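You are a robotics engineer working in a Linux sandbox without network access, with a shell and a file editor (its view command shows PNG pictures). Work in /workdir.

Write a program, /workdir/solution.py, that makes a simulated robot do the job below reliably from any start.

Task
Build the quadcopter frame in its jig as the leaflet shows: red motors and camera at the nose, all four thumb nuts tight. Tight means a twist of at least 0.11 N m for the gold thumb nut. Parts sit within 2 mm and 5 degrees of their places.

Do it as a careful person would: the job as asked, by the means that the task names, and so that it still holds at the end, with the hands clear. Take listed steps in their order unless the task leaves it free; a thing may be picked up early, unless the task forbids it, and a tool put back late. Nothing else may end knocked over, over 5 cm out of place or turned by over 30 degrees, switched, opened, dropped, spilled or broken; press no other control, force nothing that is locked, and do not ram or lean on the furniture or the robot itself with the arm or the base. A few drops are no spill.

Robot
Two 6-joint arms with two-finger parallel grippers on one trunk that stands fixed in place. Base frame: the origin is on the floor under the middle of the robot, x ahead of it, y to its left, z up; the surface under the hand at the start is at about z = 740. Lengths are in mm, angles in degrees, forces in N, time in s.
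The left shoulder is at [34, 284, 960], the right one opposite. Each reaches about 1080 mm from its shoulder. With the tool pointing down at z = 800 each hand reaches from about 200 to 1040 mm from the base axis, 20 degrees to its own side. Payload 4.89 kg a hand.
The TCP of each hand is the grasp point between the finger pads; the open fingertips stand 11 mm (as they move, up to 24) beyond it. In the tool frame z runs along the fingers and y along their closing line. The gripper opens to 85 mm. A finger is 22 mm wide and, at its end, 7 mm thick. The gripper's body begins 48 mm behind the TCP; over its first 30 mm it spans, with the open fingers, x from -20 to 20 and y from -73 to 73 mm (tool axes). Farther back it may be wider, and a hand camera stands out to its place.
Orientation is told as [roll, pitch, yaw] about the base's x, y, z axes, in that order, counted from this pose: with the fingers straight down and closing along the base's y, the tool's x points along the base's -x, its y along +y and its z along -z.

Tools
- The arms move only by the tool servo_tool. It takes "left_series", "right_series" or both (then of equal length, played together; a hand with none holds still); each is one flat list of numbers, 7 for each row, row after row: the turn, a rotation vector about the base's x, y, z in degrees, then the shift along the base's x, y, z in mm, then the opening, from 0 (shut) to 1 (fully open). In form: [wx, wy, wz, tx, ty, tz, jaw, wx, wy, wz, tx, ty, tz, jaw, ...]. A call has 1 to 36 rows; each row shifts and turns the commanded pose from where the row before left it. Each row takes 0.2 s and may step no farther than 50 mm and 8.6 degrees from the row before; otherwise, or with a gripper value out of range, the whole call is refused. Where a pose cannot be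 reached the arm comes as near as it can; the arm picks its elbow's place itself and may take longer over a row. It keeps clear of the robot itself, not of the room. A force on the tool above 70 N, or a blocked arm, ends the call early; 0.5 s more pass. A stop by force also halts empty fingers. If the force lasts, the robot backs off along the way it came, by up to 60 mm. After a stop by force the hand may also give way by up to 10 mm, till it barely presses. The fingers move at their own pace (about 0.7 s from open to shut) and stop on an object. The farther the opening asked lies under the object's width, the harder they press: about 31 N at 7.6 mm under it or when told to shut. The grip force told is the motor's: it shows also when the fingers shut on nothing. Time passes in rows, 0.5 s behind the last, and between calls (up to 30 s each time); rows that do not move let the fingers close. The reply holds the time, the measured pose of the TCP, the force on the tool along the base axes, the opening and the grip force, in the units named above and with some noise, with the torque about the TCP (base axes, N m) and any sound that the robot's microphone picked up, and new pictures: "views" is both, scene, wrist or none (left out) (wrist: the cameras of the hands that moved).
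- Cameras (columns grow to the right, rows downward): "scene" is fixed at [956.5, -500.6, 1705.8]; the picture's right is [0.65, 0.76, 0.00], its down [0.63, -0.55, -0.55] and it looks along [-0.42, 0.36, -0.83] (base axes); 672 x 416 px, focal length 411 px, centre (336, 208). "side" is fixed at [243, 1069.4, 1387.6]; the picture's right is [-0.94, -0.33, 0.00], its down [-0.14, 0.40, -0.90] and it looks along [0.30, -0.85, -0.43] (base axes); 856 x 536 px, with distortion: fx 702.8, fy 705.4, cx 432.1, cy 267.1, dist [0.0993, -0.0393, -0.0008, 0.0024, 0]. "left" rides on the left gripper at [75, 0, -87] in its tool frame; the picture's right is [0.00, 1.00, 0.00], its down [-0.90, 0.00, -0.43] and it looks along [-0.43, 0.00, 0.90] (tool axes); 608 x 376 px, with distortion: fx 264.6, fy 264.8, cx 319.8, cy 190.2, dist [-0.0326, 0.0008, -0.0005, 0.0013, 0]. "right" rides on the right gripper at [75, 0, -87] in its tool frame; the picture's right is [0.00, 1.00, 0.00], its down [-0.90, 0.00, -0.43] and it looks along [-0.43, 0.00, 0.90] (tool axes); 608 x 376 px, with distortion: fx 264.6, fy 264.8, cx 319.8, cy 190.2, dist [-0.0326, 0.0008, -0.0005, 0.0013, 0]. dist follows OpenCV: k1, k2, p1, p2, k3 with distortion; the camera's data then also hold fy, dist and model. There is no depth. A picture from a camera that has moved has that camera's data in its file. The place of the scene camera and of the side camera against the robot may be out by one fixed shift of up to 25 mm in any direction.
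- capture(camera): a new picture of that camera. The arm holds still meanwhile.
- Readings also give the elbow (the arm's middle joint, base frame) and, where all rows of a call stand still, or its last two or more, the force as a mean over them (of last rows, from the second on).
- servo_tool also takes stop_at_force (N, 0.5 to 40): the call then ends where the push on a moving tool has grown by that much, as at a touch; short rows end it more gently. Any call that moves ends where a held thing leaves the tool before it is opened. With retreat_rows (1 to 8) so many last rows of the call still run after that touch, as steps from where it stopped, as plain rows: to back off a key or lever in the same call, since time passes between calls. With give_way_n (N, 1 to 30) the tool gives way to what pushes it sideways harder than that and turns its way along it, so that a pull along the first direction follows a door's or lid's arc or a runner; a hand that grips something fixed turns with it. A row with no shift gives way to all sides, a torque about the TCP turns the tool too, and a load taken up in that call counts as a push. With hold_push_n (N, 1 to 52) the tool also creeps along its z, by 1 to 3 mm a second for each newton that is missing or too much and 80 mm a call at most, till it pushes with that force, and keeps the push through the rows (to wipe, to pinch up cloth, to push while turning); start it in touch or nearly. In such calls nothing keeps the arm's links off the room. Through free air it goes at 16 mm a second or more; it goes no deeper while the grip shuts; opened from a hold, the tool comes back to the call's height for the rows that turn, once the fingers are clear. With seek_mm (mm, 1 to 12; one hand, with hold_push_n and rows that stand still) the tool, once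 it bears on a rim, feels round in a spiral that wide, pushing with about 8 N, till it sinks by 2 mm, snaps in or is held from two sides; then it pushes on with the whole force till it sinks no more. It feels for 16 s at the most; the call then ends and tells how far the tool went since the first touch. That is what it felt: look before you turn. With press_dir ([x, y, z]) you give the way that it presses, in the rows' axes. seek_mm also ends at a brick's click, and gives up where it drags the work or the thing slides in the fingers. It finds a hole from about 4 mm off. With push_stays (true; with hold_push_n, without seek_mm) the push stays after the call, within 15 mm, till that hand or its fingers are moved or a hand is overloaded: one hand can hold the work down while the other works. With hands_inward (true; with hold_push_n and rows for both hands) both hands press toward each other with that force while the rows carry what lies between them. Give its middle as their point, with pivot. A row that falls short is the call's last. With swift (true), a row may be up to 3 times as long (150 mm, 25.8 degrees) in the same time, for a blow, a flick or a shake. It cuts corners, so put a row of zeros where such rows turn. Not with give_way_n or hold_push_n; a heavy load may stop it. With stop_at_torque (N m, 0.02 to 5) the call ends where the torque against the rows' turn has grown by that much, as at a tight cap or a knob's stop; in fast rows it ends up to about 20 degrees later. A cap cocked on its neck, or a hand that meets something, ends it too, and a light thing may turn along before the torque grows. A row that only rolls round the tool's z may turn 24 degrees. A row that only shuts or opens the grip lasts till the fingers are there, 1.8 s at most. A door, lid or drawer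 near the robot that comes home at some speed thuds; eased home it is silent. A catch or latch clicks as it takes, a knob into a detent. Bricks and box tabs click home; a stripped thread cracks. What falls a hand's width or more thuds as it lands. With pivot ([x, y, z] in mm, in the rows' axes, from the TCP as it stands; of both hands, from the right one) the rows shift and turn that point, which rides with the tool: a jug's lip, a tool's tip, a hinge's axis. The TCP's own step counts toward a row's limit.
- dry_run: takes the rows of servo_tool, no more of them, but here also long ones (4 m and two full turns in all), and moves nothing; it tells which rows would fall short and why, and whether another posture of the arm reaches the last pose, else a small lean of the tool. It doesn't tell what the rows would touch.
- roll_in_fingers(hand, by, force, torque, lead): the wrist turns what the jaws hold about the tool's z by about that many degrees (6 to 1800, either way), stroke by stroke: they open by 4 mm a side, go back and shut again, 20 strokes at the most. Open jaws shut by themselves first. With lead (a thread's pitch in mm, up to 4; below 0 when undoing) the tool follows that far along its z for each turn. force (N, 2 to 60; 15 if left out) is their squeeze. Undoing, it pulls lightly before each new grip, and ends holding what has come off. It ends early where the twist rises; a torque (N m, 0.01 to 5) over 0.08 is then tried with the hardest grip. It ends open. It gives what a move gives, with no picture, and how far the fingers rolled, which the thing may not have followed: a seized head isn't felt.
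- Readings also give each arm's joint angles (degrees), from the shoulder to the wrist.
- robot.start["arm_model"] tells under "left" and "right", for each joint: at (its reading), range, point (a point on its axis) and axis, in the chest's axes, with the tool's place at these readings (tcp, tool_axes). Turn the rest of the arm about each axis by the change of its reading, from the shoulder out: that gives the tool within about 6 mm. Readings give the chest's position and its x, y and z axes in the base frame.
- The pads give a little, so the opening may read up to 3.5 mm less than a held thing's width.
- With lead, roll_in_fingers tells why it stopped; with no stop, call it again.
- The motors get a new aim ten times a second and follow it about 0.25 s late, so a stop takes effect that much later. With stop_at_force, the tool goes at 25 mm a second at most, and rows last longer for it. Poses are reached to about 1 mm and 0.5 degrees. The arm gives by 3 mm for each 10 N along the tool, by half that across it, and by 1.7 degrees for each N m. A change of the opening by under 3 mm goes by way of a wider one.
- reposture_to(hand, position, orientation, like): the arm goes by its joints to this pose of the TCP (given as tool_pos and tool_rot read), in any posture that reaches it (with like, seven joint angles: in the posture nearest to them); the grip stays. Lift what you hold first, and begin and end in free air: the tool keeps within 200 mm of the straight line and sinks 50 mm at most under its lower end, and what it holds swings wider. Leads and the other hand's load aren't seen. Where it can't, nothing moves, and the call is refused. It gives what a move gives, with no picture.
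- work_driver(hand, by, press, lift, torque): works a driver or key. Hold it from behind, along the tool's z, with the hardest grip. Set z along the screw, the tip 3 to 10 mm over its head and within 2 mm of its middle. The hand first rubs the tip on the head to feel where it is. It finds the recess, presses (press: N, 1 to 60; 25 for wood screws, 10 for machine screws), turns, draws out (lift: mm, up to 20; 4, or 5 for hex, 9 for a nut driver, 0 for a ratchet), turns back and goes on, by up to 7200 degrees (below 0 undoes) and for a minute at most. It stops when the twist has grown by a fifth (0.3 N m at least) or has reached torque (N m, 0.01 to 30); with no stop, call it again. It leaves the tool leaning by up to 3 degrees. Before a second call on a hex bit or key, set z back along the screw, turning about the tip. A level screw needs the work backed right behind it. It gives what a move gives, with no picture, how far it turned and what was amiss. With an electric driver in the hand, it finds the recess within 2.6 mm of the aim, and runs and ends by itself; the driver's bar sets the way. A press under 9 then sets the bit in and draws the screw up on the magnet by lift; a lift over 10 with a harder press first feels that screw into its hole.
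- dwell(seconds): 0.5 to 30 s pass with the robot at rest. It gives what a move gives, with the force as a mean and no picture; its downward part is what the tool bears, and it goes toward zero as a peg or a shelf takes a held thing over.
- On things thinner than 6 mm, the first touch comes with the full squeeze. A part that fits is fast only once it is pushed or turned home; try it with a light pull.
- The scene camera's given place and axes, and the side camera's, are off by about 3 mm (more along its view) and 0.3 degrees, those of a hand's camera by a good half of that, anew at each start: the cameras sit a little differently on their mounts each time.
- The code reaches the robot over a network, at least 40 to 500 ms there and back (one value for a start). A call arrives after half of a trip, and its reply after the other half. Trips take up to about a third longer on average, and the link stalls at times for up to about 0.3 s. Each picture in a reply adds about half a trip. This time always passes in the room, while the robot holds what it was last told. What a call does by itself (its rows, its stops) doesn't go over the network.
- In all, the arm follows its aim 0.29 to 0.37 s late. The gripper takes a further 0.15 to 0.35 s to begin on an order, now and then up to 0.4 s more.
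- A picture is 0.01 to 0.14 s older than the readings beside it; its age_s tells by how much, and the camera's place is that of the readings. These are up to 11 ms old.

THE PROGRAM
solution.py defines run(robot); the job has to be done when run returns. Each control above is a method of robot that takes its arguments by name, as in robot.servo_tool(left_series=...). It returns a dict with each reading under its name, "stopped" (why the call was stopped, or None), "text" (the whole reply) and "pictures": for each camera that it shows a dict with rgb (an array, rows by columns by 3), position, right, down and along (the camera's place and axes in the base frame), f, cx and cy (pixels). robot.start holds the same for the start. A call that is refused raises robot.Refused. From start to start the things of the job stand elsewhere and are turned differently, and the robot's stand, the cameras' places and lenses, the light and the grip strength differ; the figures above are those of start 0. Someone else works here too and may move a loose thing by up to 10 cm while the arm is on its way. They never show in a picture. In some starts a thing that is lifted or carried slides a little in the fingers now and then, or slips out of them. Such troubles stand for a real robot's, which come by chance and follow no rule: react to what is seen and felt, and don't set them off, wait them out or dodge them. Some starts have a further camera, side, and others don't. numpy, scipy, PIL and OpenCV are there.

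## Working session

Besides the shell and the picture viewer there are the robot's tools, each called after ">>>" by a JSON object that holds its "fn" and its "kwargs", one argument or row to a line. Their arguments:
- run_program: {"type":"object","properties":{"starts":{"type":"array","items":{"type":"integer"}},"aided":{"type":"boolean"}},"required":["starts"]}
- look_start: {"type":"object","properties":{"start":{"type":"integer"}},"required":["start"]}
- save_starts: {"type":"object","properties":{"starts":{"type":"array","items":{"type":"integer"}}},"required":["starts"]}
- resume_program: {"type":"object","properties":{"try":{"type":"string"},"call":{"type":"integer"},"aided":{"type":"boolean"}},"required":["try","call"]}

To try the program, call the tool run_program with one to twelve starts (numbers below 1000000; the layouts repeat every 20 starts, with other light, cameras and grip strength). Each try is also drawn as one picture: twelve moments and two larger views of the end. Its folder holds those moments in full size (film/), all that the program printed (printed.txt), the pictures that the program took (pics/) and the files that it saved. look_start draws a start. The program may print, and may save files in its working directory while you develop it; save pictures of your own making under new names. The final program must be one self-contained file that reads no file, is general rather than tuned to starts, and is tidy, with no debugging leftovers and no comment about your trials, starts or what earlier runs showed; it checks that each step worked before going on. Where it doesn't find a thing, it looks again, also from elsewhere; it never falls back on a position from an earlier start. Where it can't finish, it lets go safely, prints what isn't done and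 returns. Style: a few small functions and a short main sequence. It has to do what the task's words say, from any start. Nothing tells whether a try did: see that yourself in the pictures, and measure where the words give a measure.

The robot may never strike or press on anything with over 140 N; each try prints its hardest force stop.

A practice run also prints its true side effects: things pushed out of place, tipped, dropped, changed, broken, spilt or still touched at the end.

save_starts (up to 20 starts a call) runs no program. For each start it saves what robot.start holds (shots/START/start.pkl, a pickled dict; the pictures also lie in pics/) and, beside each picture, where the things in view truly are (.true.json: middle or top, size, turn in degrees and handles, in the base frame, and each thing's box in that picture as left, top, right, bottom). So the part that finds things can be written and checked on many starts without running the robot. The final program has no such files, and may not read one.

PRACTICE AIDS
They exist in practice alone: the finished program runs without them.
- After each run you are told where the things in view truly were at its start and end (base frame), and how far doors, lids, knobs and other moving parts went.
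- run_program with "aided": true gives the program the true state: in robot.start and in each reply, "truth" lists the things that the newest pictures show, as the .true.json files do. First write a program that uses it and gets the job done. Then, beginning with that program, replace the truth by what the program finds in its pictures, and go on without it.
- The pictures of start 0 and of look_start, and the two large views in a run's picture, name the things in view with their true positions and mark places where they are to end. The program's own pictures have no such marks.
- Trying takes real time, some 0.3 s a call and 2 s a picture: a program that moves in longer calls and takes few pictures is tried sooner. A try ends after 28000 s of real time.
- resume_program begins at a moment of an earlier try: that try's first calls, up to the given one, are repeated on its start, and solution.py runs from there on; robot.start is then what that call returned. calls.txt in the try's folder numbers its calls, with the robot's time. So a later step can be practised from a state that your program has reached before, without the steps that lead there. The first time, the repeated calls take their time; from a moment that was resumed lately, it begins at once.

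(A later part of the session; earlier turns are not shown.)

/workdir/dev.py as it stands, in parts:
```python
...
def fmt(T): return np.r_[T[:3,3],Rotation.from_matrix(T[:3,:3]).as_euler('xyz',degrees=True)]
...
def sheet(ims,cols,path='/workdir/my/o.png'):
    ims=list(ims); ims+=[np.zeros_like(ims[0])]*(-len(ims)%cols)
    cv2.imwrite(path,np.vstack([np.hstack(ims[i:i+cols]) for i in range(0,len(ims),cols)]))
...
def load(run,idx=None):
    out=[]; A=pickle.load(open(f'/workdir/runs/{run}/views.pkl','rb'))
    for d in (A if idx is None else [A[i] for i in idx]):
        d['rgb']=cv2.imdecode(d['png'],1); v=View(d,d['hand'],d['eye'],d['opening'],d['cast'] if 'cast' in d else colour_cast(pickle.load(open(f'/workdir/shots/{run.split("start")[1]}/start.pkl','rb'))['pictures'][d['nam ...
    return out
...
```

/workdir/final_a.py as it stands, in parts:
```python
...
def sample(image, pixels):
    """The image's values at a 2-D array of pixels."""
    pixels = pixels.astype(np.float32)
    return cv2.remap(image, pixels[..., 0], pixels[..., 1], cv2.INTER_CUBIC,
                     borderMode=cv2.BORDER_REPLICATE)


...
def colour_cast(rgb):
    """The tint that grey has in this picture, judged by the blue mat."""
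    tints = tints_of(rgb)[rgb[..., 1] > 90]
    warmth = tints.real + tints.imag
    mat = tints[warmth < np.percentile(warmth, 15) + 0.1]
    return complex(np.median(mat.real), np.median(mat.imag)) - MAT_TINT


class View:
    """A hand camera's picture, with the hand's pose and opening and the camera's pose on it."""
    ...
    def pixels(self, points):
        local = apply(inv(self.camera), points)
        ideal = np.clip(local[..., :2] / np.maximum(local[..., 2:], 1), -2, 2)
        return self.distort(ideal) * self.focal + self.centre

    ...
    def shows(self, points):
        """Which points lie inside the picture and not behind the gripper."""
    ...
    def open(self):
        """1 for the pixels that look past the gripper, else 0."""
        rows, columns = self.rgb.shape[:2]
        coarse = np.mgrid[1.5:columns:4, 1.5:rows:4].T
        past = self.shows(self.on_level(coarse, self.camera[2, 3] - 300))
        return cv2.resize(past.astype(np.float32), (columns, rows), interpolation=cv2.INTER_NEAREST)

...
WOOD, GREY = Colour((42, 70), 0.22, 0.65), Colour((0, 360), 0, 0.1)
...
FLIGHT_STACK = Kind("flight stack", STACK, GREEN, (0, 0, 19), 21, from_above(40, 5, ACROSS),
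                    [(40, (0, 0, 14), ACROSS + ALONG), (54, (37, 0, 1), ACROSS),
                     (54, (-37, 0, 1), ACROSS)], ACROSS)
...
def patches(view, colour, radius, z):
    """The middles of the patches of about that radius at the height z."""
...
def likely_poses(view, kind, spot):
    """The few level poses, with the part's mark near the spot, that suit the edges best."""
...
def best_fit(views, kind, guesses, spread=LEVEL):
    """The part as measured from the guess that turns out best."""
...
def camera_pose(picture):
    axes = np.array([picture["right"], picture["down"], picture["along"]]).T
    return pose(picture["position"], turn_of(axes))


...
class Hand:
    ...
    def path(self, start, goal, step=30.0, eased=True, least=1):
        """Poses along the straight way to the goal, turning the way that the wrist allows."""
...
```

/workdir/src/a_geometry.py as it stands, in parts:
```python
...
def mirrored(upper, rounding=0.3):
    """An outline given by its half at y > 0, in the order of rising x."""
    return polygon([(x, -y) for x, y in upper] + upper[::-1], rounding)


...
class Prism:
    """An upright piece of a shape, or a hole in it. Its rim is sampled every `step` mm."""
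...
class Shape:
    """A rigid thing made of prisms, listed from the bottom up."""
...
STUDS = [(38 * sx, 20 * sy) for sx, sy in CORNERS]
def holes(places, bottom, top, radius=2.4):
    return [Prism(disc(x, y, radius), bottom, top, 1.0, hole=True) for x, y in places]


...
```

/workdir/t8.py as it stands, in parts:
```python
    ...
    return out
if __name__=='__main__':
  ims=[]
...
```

View /workdir/runs/032_start70/film.png

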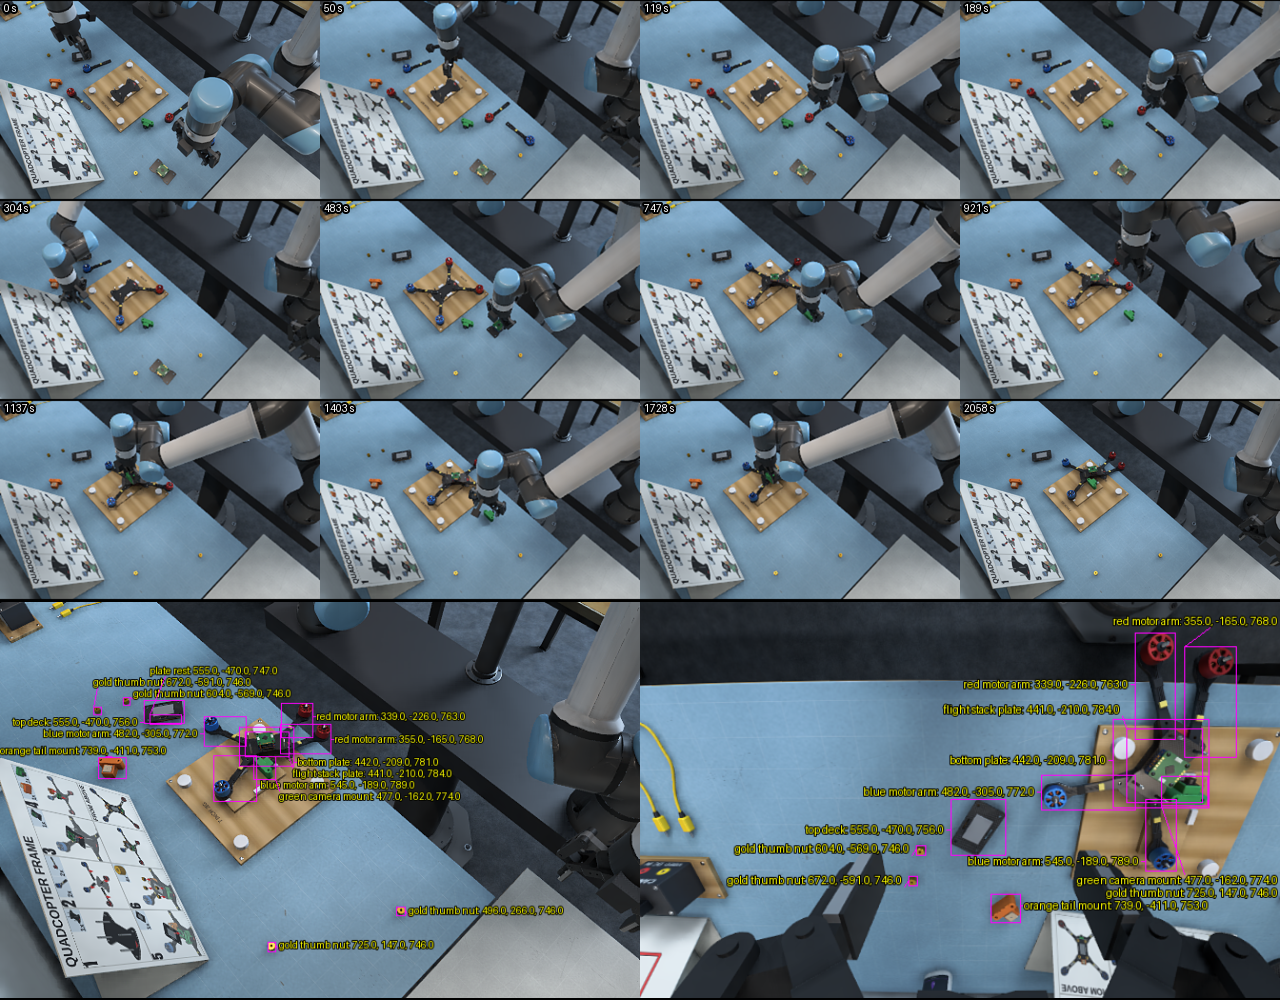

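```bash
cd /workdir && cat > sheet.py <<'EOF'
import sys,glob,json,cv2,numpy as np,os
run=sys.argv[1]; 
files=sorted(glob.glob(f'runs/{run}/pics/*.png'),key=lambda f:int(os.path.basename(f).split('_')[0]))
files=[f for f in files if not os.path.basename(f).startswith('000')]
caps=[l.split() for l in open(f'runs/{run}/calls.txt') if 'capture' in l]
if len(sys.argv)==2:
    print(len(files),len(caps))
    print('; '.join(f"{i}#{caps[i][0]} {f.split('_')[-1][0]} {[round(x) for x in json.load(open(f[:-3]+'json'))['position']]}".replace(', ',',') for i,f in enumerate(files) if i>=int(os.environ.get('FROM',0)) and i<int(os.environ.get('TO',999))))
else:
    idx=eval(sys.argv[2]); ims=[]
    x0,x1,y0,y1,sc,cols=eval(sys.argv[3]) if len(sys.argv)>3 else (160,480,40,300,1,4)
    for i in idx:
        im=cv2.imread(files[i])[y0:y1,x0:x1]; im=cv2.resize(im,None,fx=sc,fy=sc,interpolation=cv2.INTER_CUBIC); cv2.putText(im,f'{i} #{caps[i][0]}',(4,16),0,0.5,(0,255,255),1); ims.append(im)
    while len(ims)%cols: ims.append(ims[0]*0)
    cv2.imwrite('my/sheet.png',np.vstack([np.hstack(ims[k:k+cols]) for k in range(0,len(ims),cols)]))
EOF
FROM=44 TO=110 python3 sheet.py 032_start70; FROM=52 TO=70 python3 sheet.py 032_start73;  FROM=148 python3 sheet.py 032_start69
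```

```text
168 168
44#157 r [458,-355,908]; 45#165 r [455,-356,858]; 46#169 r [456,-355,868]; 47#171 r [554,-168,932]; 48#181 r [554,-167,933]; 49#184 l [636,284,910]; 50#190 l [637,285,859]; 51#194 l [637,285,869]; 52#196 l [452,-159,932]; 53#204 l [355,122,1147]; 54#206 l [563,166,934]; 55#208 l [430,216,935]; 56#210 l [380,82,935]; 57#212 l [513,33,935]; 58#214 l [397,122,909]; 59#220 l [395,120,860]; 60#224 l [396,120,869]; 61#226 l [453,-160,933]; 62#236 l [453,-160,940]; 63#238 l [487,-10,914]; 64#244 l [488,-10,863]; 65#248 l [487,-10,873]; 66#250 l [565,-157,936]; 67#257 l [374,-133,1152]; 68#260 r [530,-89,936]; 69#262 r [394,-123,936]; 70#264 r [429,-260,935]; 71#266 r [566,-226,935]; 72#269 l [642,53,940]; 73#271 l [512,113,940]; 74#273 l [452,-15,940]; 75#275 l [580,-77,940]; 76#277 l [478,40,918]; 77#283 l [477,45,863]; 78#287 l [478,44,873]; 79#289 l [414,-160,937]; 80#338 l [352,58,1147]; 81#340 l [565,86,934]; 82#342 l [438,152,935]; 83#344 l [373,26,935]; 84#346 l [499,-40,935]; 85#348 l [394,58,912]; 86#354 l [394,59,862]; 87#358 l [393,59,873]; 88#360 l [415,-160,937]; 89#417 l [353,58,1147]; 90#419 l [560,87,935]; 91#421 l [436,153,935]; 92#423 l [370,27,935]; 93#425 l [494,-39,936]; 94#427 l [393,60,913]; 95#433 l [393,59,864]; 96#437 l [392,59,873]; 97#439 l [414,-161,935]; 98#485 l [354,59,1146]; 99#487 l [562,89,935]; 100#489 l [435,155,935]; 101#491 l [370,28,935]; 102#493 l [496,-38,935]; 103#495 l [393,54,912]; 104#503 l [393,56,863]; 105#507 l [393,56,873]; 106#509 l [416,-158,937]; 107#569 l [353,60,1147]; 108#571 l [560,90,935]; 109#573 l [434,154,935]
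78 78
52#215 r [910,-81,869]; 53#217 r [702,33,932]; 54#227 r [701,32,934]; 55#229 r [579,-250,908]; 56#235 r [579,-251,858]; 57#239 r [578,-250,868]; 58#241 r [756,32,932]; 59#251 r [756,32,932]; 60#254 l [1010,348,924]; 61#269 l [571,325,1146]; 62#271 l [664,380,1145]; 63#273 l [524,340,1146]; 64#275 l [722,189,1146]; 65#277 l [793,341,1148]; 66#279 l [483,188,1144]; 67#281 l [572,509,1146]; 68#283 l [591,101,1146]; 69#285 l [832,469,1146]
154 154
148#627 l [750,-149,928]; 149#629 l [699,-149,931]; 150#632 r [776,-254,972]; 151#639 r [777,-254,920]; 152#650 r [700,-254,971]; 153#656 r [701,-253,920]
```

```bash
cd /workdir && python3 sheet.py 032_start70 "[65,66,67,68,72,74,76,78,79,88,97,106]" "(170,470,70,300,1.05,4)"
```

```text
(no output)
```

View /workdir/my/sheet.png

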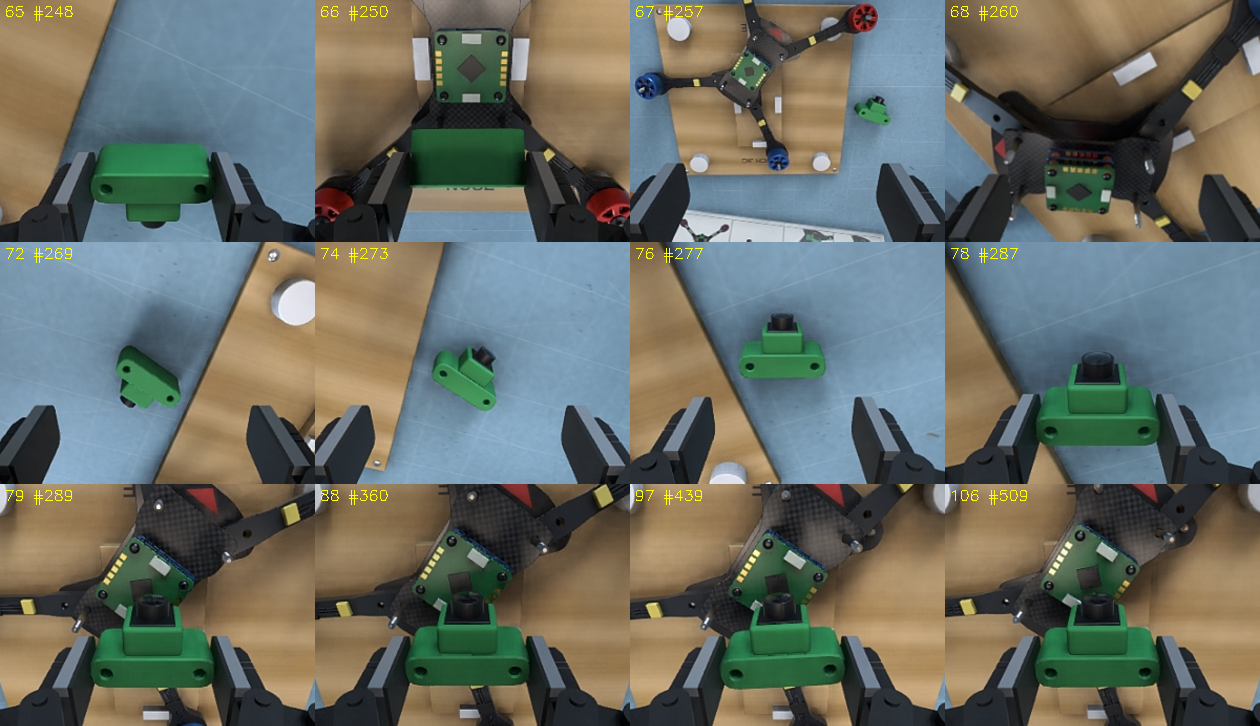

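```bash
cd /workdir && python3 sheet.py 032_start73 "[61,62,63,66]" "(120,440,0,200,2,2)"; cat dev.py | head -50; cat x_drop.py | head -50
```

```text
import glob,pickle,os
os.environ['OMP_NUM_THREADS']='1'; os.environ['OPENBLAS_NUM_THREADS']='1'
for f in sorted(glob.glob('/workdir/src/[a-y]_*.py')): exec(compile(open(f).read(),f,'exec'))
np.set_printoptions(precision=2,suppress=True,linewidth=170)
def fmt(T): return np.r_[T[:3,3],Rotation.from_matrix(T[:3,:3]).as_euler('xyz',degrees=True)]
def draw(v,shape,T,size=470,pad=14,label=''):
    pts,px,n=v.outline(shape,T); off=v.edges_near(px,n,2)
    if not len(px): return np.zeros((size,size,3),np.uint8)
    lo,hi=px.min(0)-pad,px.max(0)+pad; s=size/max(hi-lo); c=(lo+hi)/2
    M=np.array([[-s,0,size/2+s*c[0]],[0,-s,size/2+s*c[1]]])
    im=cv2.warpAffine(np.ascontiguousarray(v.rgb[:,:,::-1]),M,(size,size),flags=cv2.INTER_CUBIC)
    for p,o in zip(px@M[:,:2].T+M[:,2],off): cv2.circle(im,(int(p[0]*16),int(p[1]*16)),16,(0,255,0) if abs(o)<1 else (255,0,255),-1,cv2.LINE_AA,4)
    cv2.putText(im,label,(3,14),0,.5,(0,0,0),3); cv2.putText(im,label,(3,14),0,.5,(0,255,255),1)
    return im
def sheet(ims,cols,path='/workdir/my/o.png'):
    ims=list(ims); ims+=[np.zeros_like(ims[0])]*(-len(ims)%cols)
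    cv2.imwrite(path,np.vstack([np.hstack(ims[i:i+cols]) for i in range(0,len(ims),cols)]))
import json
def myframe(t):
    c=t['centre']; n=t['name']; T=flat(c[0],c[1],t['foot_top_z'][0],t['yaw'])
    if 'arm' in n: return T@flat(-62.5),ARM
    if 'stack' in n: return T@flat(yaw=90),STACK
    if 'deck' in n: return T@flat(yaw=90),DECK
    if 'camera' in n: return T@flat(0,10.5,0,-90),CAMERA_MOUNT
    if 'tail' in n: return T@flat(0,-12,0,90),TAIL_MOUNT
    if 'nut' in n: return T,NUT
    if 'bottom' in n: return T@flat(0,0,-20,90),JIG
    return T,None
def load(run,idx=None):
    out=[]; A=pickle.load(open(f'/workdir/runs/{run}/views.pkl','rb'))
    for d in (A if idx is None else [A[i] for i in idx]):
        d['rgb']=cv2.imdecode(d['png'],1); v=View(d,d['hand'],d['eye'],d['opening'],d['cast'] if 'cast' in d else colour_cast(pickle.load(open(f'/workdir/shots/{run.split("start")[1]}/start.pkl','rb'))['pictures'][d['name']]['rgb'])); v.name,v.truth,v.call=d['name'],d['truth'],d['call']; out.append(v)
    return out
def raw(v,label=''):
    im=np.ascontiguousarray(v.rgb[::-1,::-1,::-1]); cv2.putText(im,label,(3,14),0,.5,(0,0,0),3); cv2.putText(im,label,(3,14),0,.5,(0,255,255),1); return im
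def survey_set():
    from tools_layout import truth
    for r in sorted(glob.glob('/workdir/runs/00[78]_start*'),key=lambda r:int(r.split('start')[1])):
        s=int(r.split('start')[1]); V=load(os.path.basename(r)); tr=truth(s)
        if not any('leaf' in t['name'] for t in tr): tr+=[t for v in V for t in v.truth if 'leaf' in t['name']][:1]
        yield s,V,tr
def start_views(s):
    d=pickle.load(open(f'/workdir/shots/{s}/start.pkl','rb')); out=[]
    for n in ('left','right'):
        p=d['pictures'][n]; H=pose(d[n+'_tool_pos'],d[n+'_tool_rot']); v=View(p,H,inv(H)@camera_pose(p),85,colour_cast(p['rgb'])); v.name=n; out.append(v)
    return out
def samples(pattern='020_*'):
    import ast
    for r in sorted(glob.glob('/workdir/runs/'+pattern)):
        for l in open(r+'/log.txt'):


def ring(bench, hand, spot):
    for yaw in (-135, -45, 45, 135):
        where = hand.neutral(np.r_[spot[:2], CARRY_HEIGHT], np.array([0, 0, 1.])) @ flat(yaw=yaw) @ flat(-25)
        bench.look_from(hand, bench.before_leaflet(where))

def run(robot):
    bench = Bench(robot)
    bench.survey()
    rng = np.random.default_rng(int(bench.jig[0, 3] * 1000))
    for number, (kind, seat) in enumerate(STEPS):
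        part = bench.find(kind, bench.side_of(bench.jig @ seat), None)
        bench.loose.remove(part)
        hand = bench.hand_on(bench.side_of(part.where @ kind.grips[0]))
        try:
            if not hand.reaches(part.where @ kind.grips[0]): continue
            pick(bench, hand, part, seat)
            if number in (0, 3):
                install(bench, hand, seat); continue
            goal = at_height(seat_for(hand, kind, seat, hand.load.where), CARRY_HEIGHT)
            hand.go(at_height(hand.aim, CARRY_HEIGHT), step=20)
            hand.go(bench.before_leaflet(hand.aim), step=20)
            way = hand.path(hand.aim, goal, 20)
            cut = int(rng.uniform(0.1, 0.95) * len(way))
            if rng.random() < 0.55:
                hand.play(way[:cut])
                here = hand.aim
                axis = rng.uniform(0, 6.3)
                hand.go(bench.before_leaflet(flat(z=30) @ here), flat(-30, 0, 45) @ bench.before_leaflet(here) @ pose(turn=np.array((rng.choice([-1, 1]), 0, 0) if kind.shape is ARM else (np.cos(axis), np.sin(axis), 0)) * 35))
                hand.set_jaw(kind.width + 15); log("DROP tilted")
            else:
                rows, aim = [], hand.aim
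                way = (way + [way[-1]] * 3)[:cut + 4]
                hand.play(way[:-20]); way = way[-20:]; aim = hand.aim
                for i, g in enumerate(way):
                    rows += [*turn_of(g @ inv(aim)), *(g - aim)[:3, 3], (kind.width + 8) / 85 if i >= len(way) - 4 else 0]; aim = g
                hand.read(robot.servo_tool(**{hand.name + "_series": [float(x) for x in rows]})); hand.aim = hand.pose; log("DROP level")
        except Trouble as t:
            log("TROUBLE", t); hand.set_jaw(kind.width + 15)
        hand.load = None
        at = hand.pose[:3, 3]
        old = [t for d in _VIEWS[::-1] for t in d['truth']]
        bench.look_from(hand, flat(at[0] - 40, at[1], SURVEY_HEIGHT))
        new = [t for t in robot.truth if kind.name.split()[-2] in t['name'] and kind.name.split()[0] in t['name'] and not any(o['name'] == t['name'] and norm(np.subtract(o['centre'], t['centre'])) < 4 for o in old)]
        if new:
            log("SAMPLE", len(_VIEWS) - 1, new[0])
            ring(bench, hand, np.array(new[0]['centre']))
        else:
            log("NOSAMPLE", kind.name)
```

View /workdir/my/sheet.png

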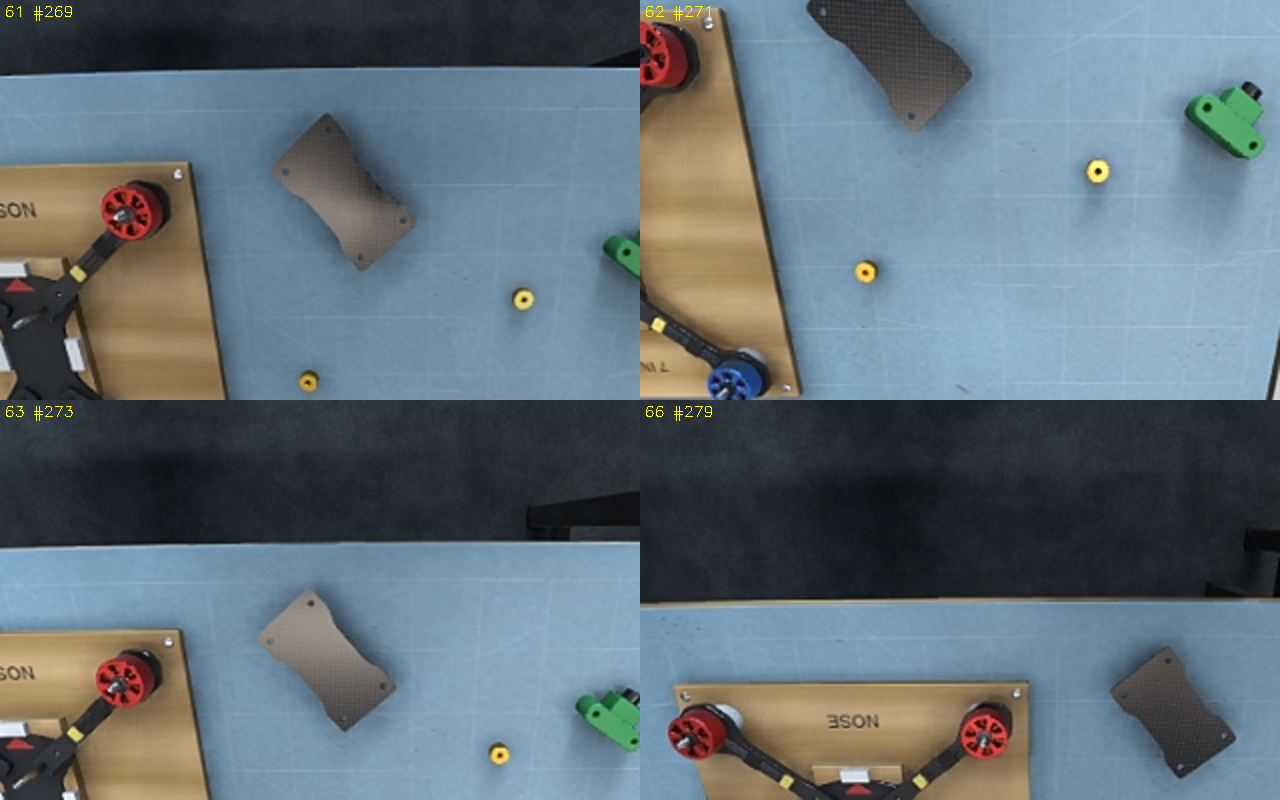

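```bash
cd /workdir && cat > t26.py <<'EOF'
from dev import *
def pics(run):
    F=sorted(glob.glob(f'runs/{run}/pics/*.png'),key=lambda f:int(os.path.basename(f).split('_')[0])); cast={}; out=[]
    for f in F:
        n=f.split('_')[-1][:-4]
        if n not in('left','right'): continue
        p=json.load(open(f[:-3]+'json')); p['rgb']=cv2.imread(f)[:,:,::-1].copy()
        if n not in cast: cast[n]=colour_cast(p['rgb']); continue
        out.append((p,cast[n]))
    return out
EYE=np.array([[0,.9016,.4326,-75],[1,0,0,0],[0,.4326,-.9016,87],[0,0,0,1]])
def view(pc): return View(pc[0],camera_pose(pc[0])@inv(EYE),EYE,85,pc[1])
if __name__=='__main__':
    P=pics('032_start73')
    plate=mirrored([(-47, 27), (-26.2, 27), (-18, 22.4),(18, 22.4), (26.2, 27), (47, 27)], 4)
    U=replace(FLIGHT_STACK,shape=Shape(Prism(plate,20.7,22.7),*holes(STUDS,20.7,22.7)),colour=GREY,mark=(0,0,22),mark_radius=32)
    for i in range(61,78):
        v=view(P[i]); c=np.array([613,288,762.])
        t=sample(np.dstack([v.tints.real,v.tints.imag]).astype(np.float32),v.pixels(c[None,None]))[0,0]
        o=[]
        for s in patches(v,U.colour,32,762):
            p=best_fit([v],U,likely_poses(v,U,s))
            if p.support>0.4: o.append((fmt(p.where)[[0,1,5]].round(),round(p.support,2)))
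        print(i,v.shows(c[None]),t,o)
EOF
python3 t26.py
```

```text
61 [ True] [0.12 0.1 ] [(array([636., -65.,  -0.]), np.float64(0.42)), (array([745.,  40.,  13.]), np.float64(0.51))]
62 [ True] [0.08 0.04] [(array([612., 286.,  40.]), np.float64(0.99)), (array([724.,  34.,   3.]), np.float64(0.5)), (array([975.,  78.,  97.]), np.float64(0.68)), (array([1025.,  247.,   -0.]), np.float64(0.61))]
63 [ True] [0.13 0.1 ] [(array([747.,  38.,  11.]), np.float64(0.48))]
64 [False] [ 0.06 -0.01] [(array([ 743., -248., -180.]), np.float64(0.67)), (array([976.,  63.,  87.]), np.float64(0.47)), (array([981., 165.,  98.]), np.float64(0.53)), (array([994., 262.,   8.]), np.float64(0.51)), (array([1024., -146.,  149.]), np.float64(0.48))]
65 [False] [-0.17 -0.09] [(array([742.,  36.,   2.]), np.float64(0.45)), (array([979.,  50.,  99.]), np.float64(0.45)), (array([975., -87., 117.]), np.float64(0.42)), (array([1157.,  231.,   -1.]), np.float64(0.45))]
66 [ True] [0.08 0.05] [(array([617., 292.,  40.]), np.float64(0.42)), (array([715.,  34.,   5.]), np.float64(0.46)), (array([ 742., -253.,    4.]), np.float64(0.75))]
67 [ True] [0.09 0.06] [(array([718.,  35.,  89.]), np.float64(0.53))]
68 [ True] [0.13 0.11] [(array([ 742., -253.,    5.]), np.float64(0.77)), (array([743.,  34., 174.]), np.float64(0.49))]
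69 [False] [0.3  1.02] [(array([983.,  15.,  98.]), np.float64(0.51)), (array([999., 265.,   2.]), np.float64(0.46)), (array([1188.,  616.,   91.]), np.float64(0.54))]
70 [ True] [0.09 0.05] [(array([610., 294.,  40.]), np.float64(0.97)), (array([ 739., -251.,    4.]), np.float64(0.67)), (array([741.,  47.,   6.]), np.float64(0.46)), (array([974., -90.,  86.]), np.float64(0.63))]
71 [False] [-0.2  -0.12] [(array([ 740., -252.,    4.]), np.float64(0.74)), (array([976.,  22.,  87.]), np.float64(0.43)), (array([976., 171.,  92.]), np.float64(0.49)), (array([978., -91.,  86.]), np.float64(0.54)), (array([1008.,  299.,   54.]), np.float64(0.42))]
72 [ True] [ 0.   -0.03] [(array([611., 294.,  40.]), np.float64(0.89)), (array([714.,  41.,   6.]), np.float64(0.41)), (array([ 738., -253.,    4.]), np.float64(0.6))]
73 [False] [ 1.23 -0.02] [(array([ 739., -253.,    4.]), np.float64(0.64)), (array([743.,  43., 168.]), np.float64(0.45))]
74 [False] [0.27 0.43] [(array([ 741., -255.,    8.]), np.float64(0.56)), (array([974., 179.,  97.]), np.float64(0.54)), (array([1001., -104.,   24.]), np.float64(0.41)), (array([1096., -115.,    3.]), np.float64(0.46))]
75 [False] [0.24 0.36] [(array([713.,  49.,  91.]), np.float64(0.47)), (array([ 740., -253.,    4.]), np.float64(0.75))]
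76 [False] [0.25 0.37] [(array([ 870., -816.,  178.]), np.float64(0.51)), (array([1008., -122.,    1.]), np.float64(0.42)), (array([1136., -862.,   85.]), np.float64(0.48))]
77 [False] [0.15 0.11] [(array([ 739., -255.,    4.]), np.float64(0.56)), (array([767.,  45.,  87.]), np.float64(0.64)), (array([ 872., -817.,    2.]), np.float64(0.47)), (array([ 893., -910.,  100.]), np.float64(0.67))]
```

```bash
cd /workdir && wc -l src/*.py && cat src/d_hand.py
```

```text
  233 src/a_geometry.py
  172 src/b_vision.py
  257 src/c_search.py
  165 src/d_hand.py
  270 src/e_bench.py
  375 src/f_work.py
   37 src/z_debug.py
 1509 total


# ---------------------------------------------------------------- the hands

FULL_OPENING = 85.0
MOST_ROWS = 36
THREAD_PITCH = 0.7
TOOL_LENGTH, WRIST_LINK, ARM_LENGTH = 242.0, 100.0, 813.0
UPPER_HAND = np.array([((-40, -24, 70), (40, 24, 300)), ((-24, -40, 70), (24, 40, 300)),
                       ((-20, -64, 55), (20, 64, 100)), ((-102, -24, 82), (56, 24, 135))])


def camera_pose(picture):
    axes = np.array([picture["right"], picture["down"], picture["along"]]).T
    return pose(picture["position"], turn_of(axes))


def nearest_on(poses, reached):
    """The pose on the way through `poses` that is most like `reached`."""
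    between = [blend(a, b, t) for a, b in zip(poses, poses[1:]) for t in np.linspace(0, 1, 21)]
    return min(between, key=lambda one: unlike(one, reached))


def clearance(where, opening, points):
    """How far the points lie outside a hand with that pose and opening."""
    boxes = np.vstack([gripper_boxes(opening), UPPER_HAND])
    local = apply(inv(where), points)[:, None]
    return np.maximum(boxes[:, 0] - local, local - boxes[:, 1]).max(-1).min()


def lowest_point(where, opening):
    """The height of the lowest corner of a hand with that pose and opening."""
    boxes = np.vstack([gripper_boxes(opening), UPPER_HAND])
    return where[2, 3] + (boxes * where[2, :3]).min(1).sum(1).min()


class Hand:
    """One arm. The hand's frame lies at the TCP, z upward, x away from its camera."""

    def __init__(self, robot, name):
        self.robot, self.name, self.side = robot, name, 1 if name == "left" else -1
        model = robot.start["arm_model"][name]
        self.base = np.add(model["point"][0], robot.start["chest position"])
        self.crank = abs(np.dot(np.subtract(model["tcp"], model["point"][0]), model["axis"][1]))
        self.wrist_limit = model["range"][-1][1] - 1
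        self.read(robot.start)
        self.aim, self.jaw = self.pose, FULL_OPENING
        self.jig = self.load = None
        self.eye = self.told_eye = inv(self.pose) @ camera_pose(robot.start["pictures"][name])
        self.cast = colour_cast(robot.start["pictures"][name]["rgb"])

    def read(self, reply):
        turn = Rotation.from_euler("xyz", reply[self.name + "_tool_rot"], degrees=True)
        self.pose = pose(reply[self.name + "_tool_pos"], turn.as_rotvec(degrees=True))
        self.force = np.array(reply[self.name + "_ft_force"])
        self.opening = reply[self.name + "_width"]
        fell_short = "out of reach" if "out of reach" in reply["text"] else ""
        self.stopped = reply["stopped"] or fell_short
        if "left the tool" in self.stopped or self.opening < 3:
            self.load = None

    def look(self):
        picture = self.robot.capture(camera=self.name)["pictures"][self.name]
        hand = camera_pose(picture) @ inv(self.told_eye)
        hand[:3, 3] = self.pose[:3, 3]
        return View(picture, hand, self.eye, self.opening, self.cast)

    def neutral(self, place, up):
        """The hand's pose at that place, with its z along `up` and the last joint at zero."""
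        x, y, _ = place + TOOL_LENGTH * up - self.base
        heading = np.arctan2(y, x) + self.side * np.arcsin(self.crank / np.hypot(x, y))
        ahead = unit(np.cross((-np.sin(heading), np.cos(heading), 0), up))
        return np.r_[np.c_[ahead, np.cross(up, ahead), up, place], [[0, 0, 0, 1]]]

    def wrist(self, where):
        """The last joint's angle in that pose."""
        return yaw_of(inv(self.neutral(where[:3, 3], where[:3, 2])) @ where)

    def wrist_joints(self, where):
        """The middles of the three wrist joints, from the hand toward the elbow."""
        last, middle = apply(self.neutral(where[:3, 3], where[:3, 2]),
                             [(0, 0, TOOL_LENGTH), (-WRIST_LINK, 0, TOOL_LENGTH)])
        outward = unit(np.cross((0, 0, self.side), middle - self.base))
        return np.array([last, middle, middle + self.crank * outward])

    def reaches(self, where):
        return norm(self.wrist_joints(where)[1] - self.base) < np.hypot(ARM_LENGTH, self.crank)

    def within_reach(self, where):
        """The pose drawn toward the shoulder till the arm reaches it."""
        while not self.reaches(where):
            where = flat(*3 * unit(self.base[:2] - where[:2, 3])) @ where
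        return where

    def within_wrist(self, where):
        """The pose turned back into the last joint's range."""
        wrist = self.wrist(where)
        return where @ flat(yaw=np.clip(wrist, -self.wrist_limit, self.wrist_limit) - wrist)

    def path(self, start, goal, step=30.0, eased=True, least=1):
        """Poses along the straight way to the goal, turning the way that the wrist allows."""
        first, last = (np.r_[end[:3, 3], end[:3, 2], self.wrist(end)] for end in (start, goal))
        count = max(int(norm((last - first)[:3]) / step) + 1, least)
        while True:
            pace = np.convolve(np.ones(count), np.ones(3 if eased else 1))
            poses = [self.neutral(stage[:3], unit(stage[3:6])) @ flat(yaw=stage[6])
                     for stage in first + np.outer(np.cumsum(pace) / pace.sum(), last - first)]
            turn = max(norm(turn_of(inv(a) @ b)) for a, b in zip([start] + poses, poses))
            if turn < 8.3:
                return poses
            count = int(count * turn / 8.3) + 1

    def play(self, poses, **options):
        """Follows the poses; False if the move was stopped or fell short."""
        for first in range(0, len(poses), MOST_ROWS):
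            stages, rows = [self.aim] + poses[first:first + MOST_ROWS], []
            for aim, goal in zip(stages, stages[1:]):
                rows += [*turn_of(goal @ inv(aim)), *(goal - aim)[:3, 3], self.jaw / FULL_OPENING]
            series = {self.name + "_series": [float(value) for value in rows]}
            self.read(self.robot.servo_tool(**series, **options))
            self.aim = nearest_on(stages, self.pose) if self.stopped else stages[-1]
            if unlike(self.aim, self.pose) > 7:
                self.aim, self.stopped = self.pose, self.stopped or "it fell short"
            if self.stopped:
                return False
        return True

    def go(self, *goals, step=30.0):
        """Moves through free air."""
        goals = [self.within_reach(goal) for goal in goals]
        legs = [(a, b) for a, b in zip([self.aim] + goals, goals) if unlike(a, b) > 0.05]
        if not self.play([stage for a, b in legs for stage in self.path(a, b, step)]):
            raise Trouble(f"the {self.name} hand was stopped: {self.stopped}")

    def ease(self, goal):
        """Comes slowly and exactly to the goal, learning how far the arm stands from its aim."""
        for stages_left in (3, 2, 1, 1, 1, 1):
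            way = self.path(self.aim, goal, 1.5, eased=False, least=4 * stages_left)
            if not self.play(way[:len(way) // stages_left], stop_at_force=6):
                raise Trouble(f"the {self.name} hand touched something")
            error = norm((self.pose - self.aim)[:2, 3])
            self.aim = blend(self.aim, self.pose, 0.85 if error > 1.2 else 0.45)
            if stages_left == 1 and error < 0.8:
                break

    def creep(self, goal, step, force):
        """Moves evenly till the goal (True) or a touch (False)."""
        return self.play(self.path(self.aim, goal, step, eased=False), stop_at_force=force)

    def set_jaw(self, opening):
        self.jaw = opening
        self.play([self.aim])

    def roll(self, by, torque):
        """Turns a nut, stroke by stroke; True if its twist reached the torque."""
        self.read(self.robot.roll_in_fingers(hand=self.name, by=by, torque=torque,
                                             lead=float(np.sign(by) * THREAD_PITCH)))
        self.aim, self.jaw = self.pose, self.opening
        log("ROLL", by, torque, self.stopped)
        return "rose to the torque" in self.stopped

    def feel(self, surface, reach):
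        """The height at which the fingertips stop, going up to `reach` below a surface."""
        self.creep(flat(z=tip_depth(self.jaw) - reach) @ surface, 0.8, 4)
        return self.pose[2, 3] - tip_depth(self.opening)
```

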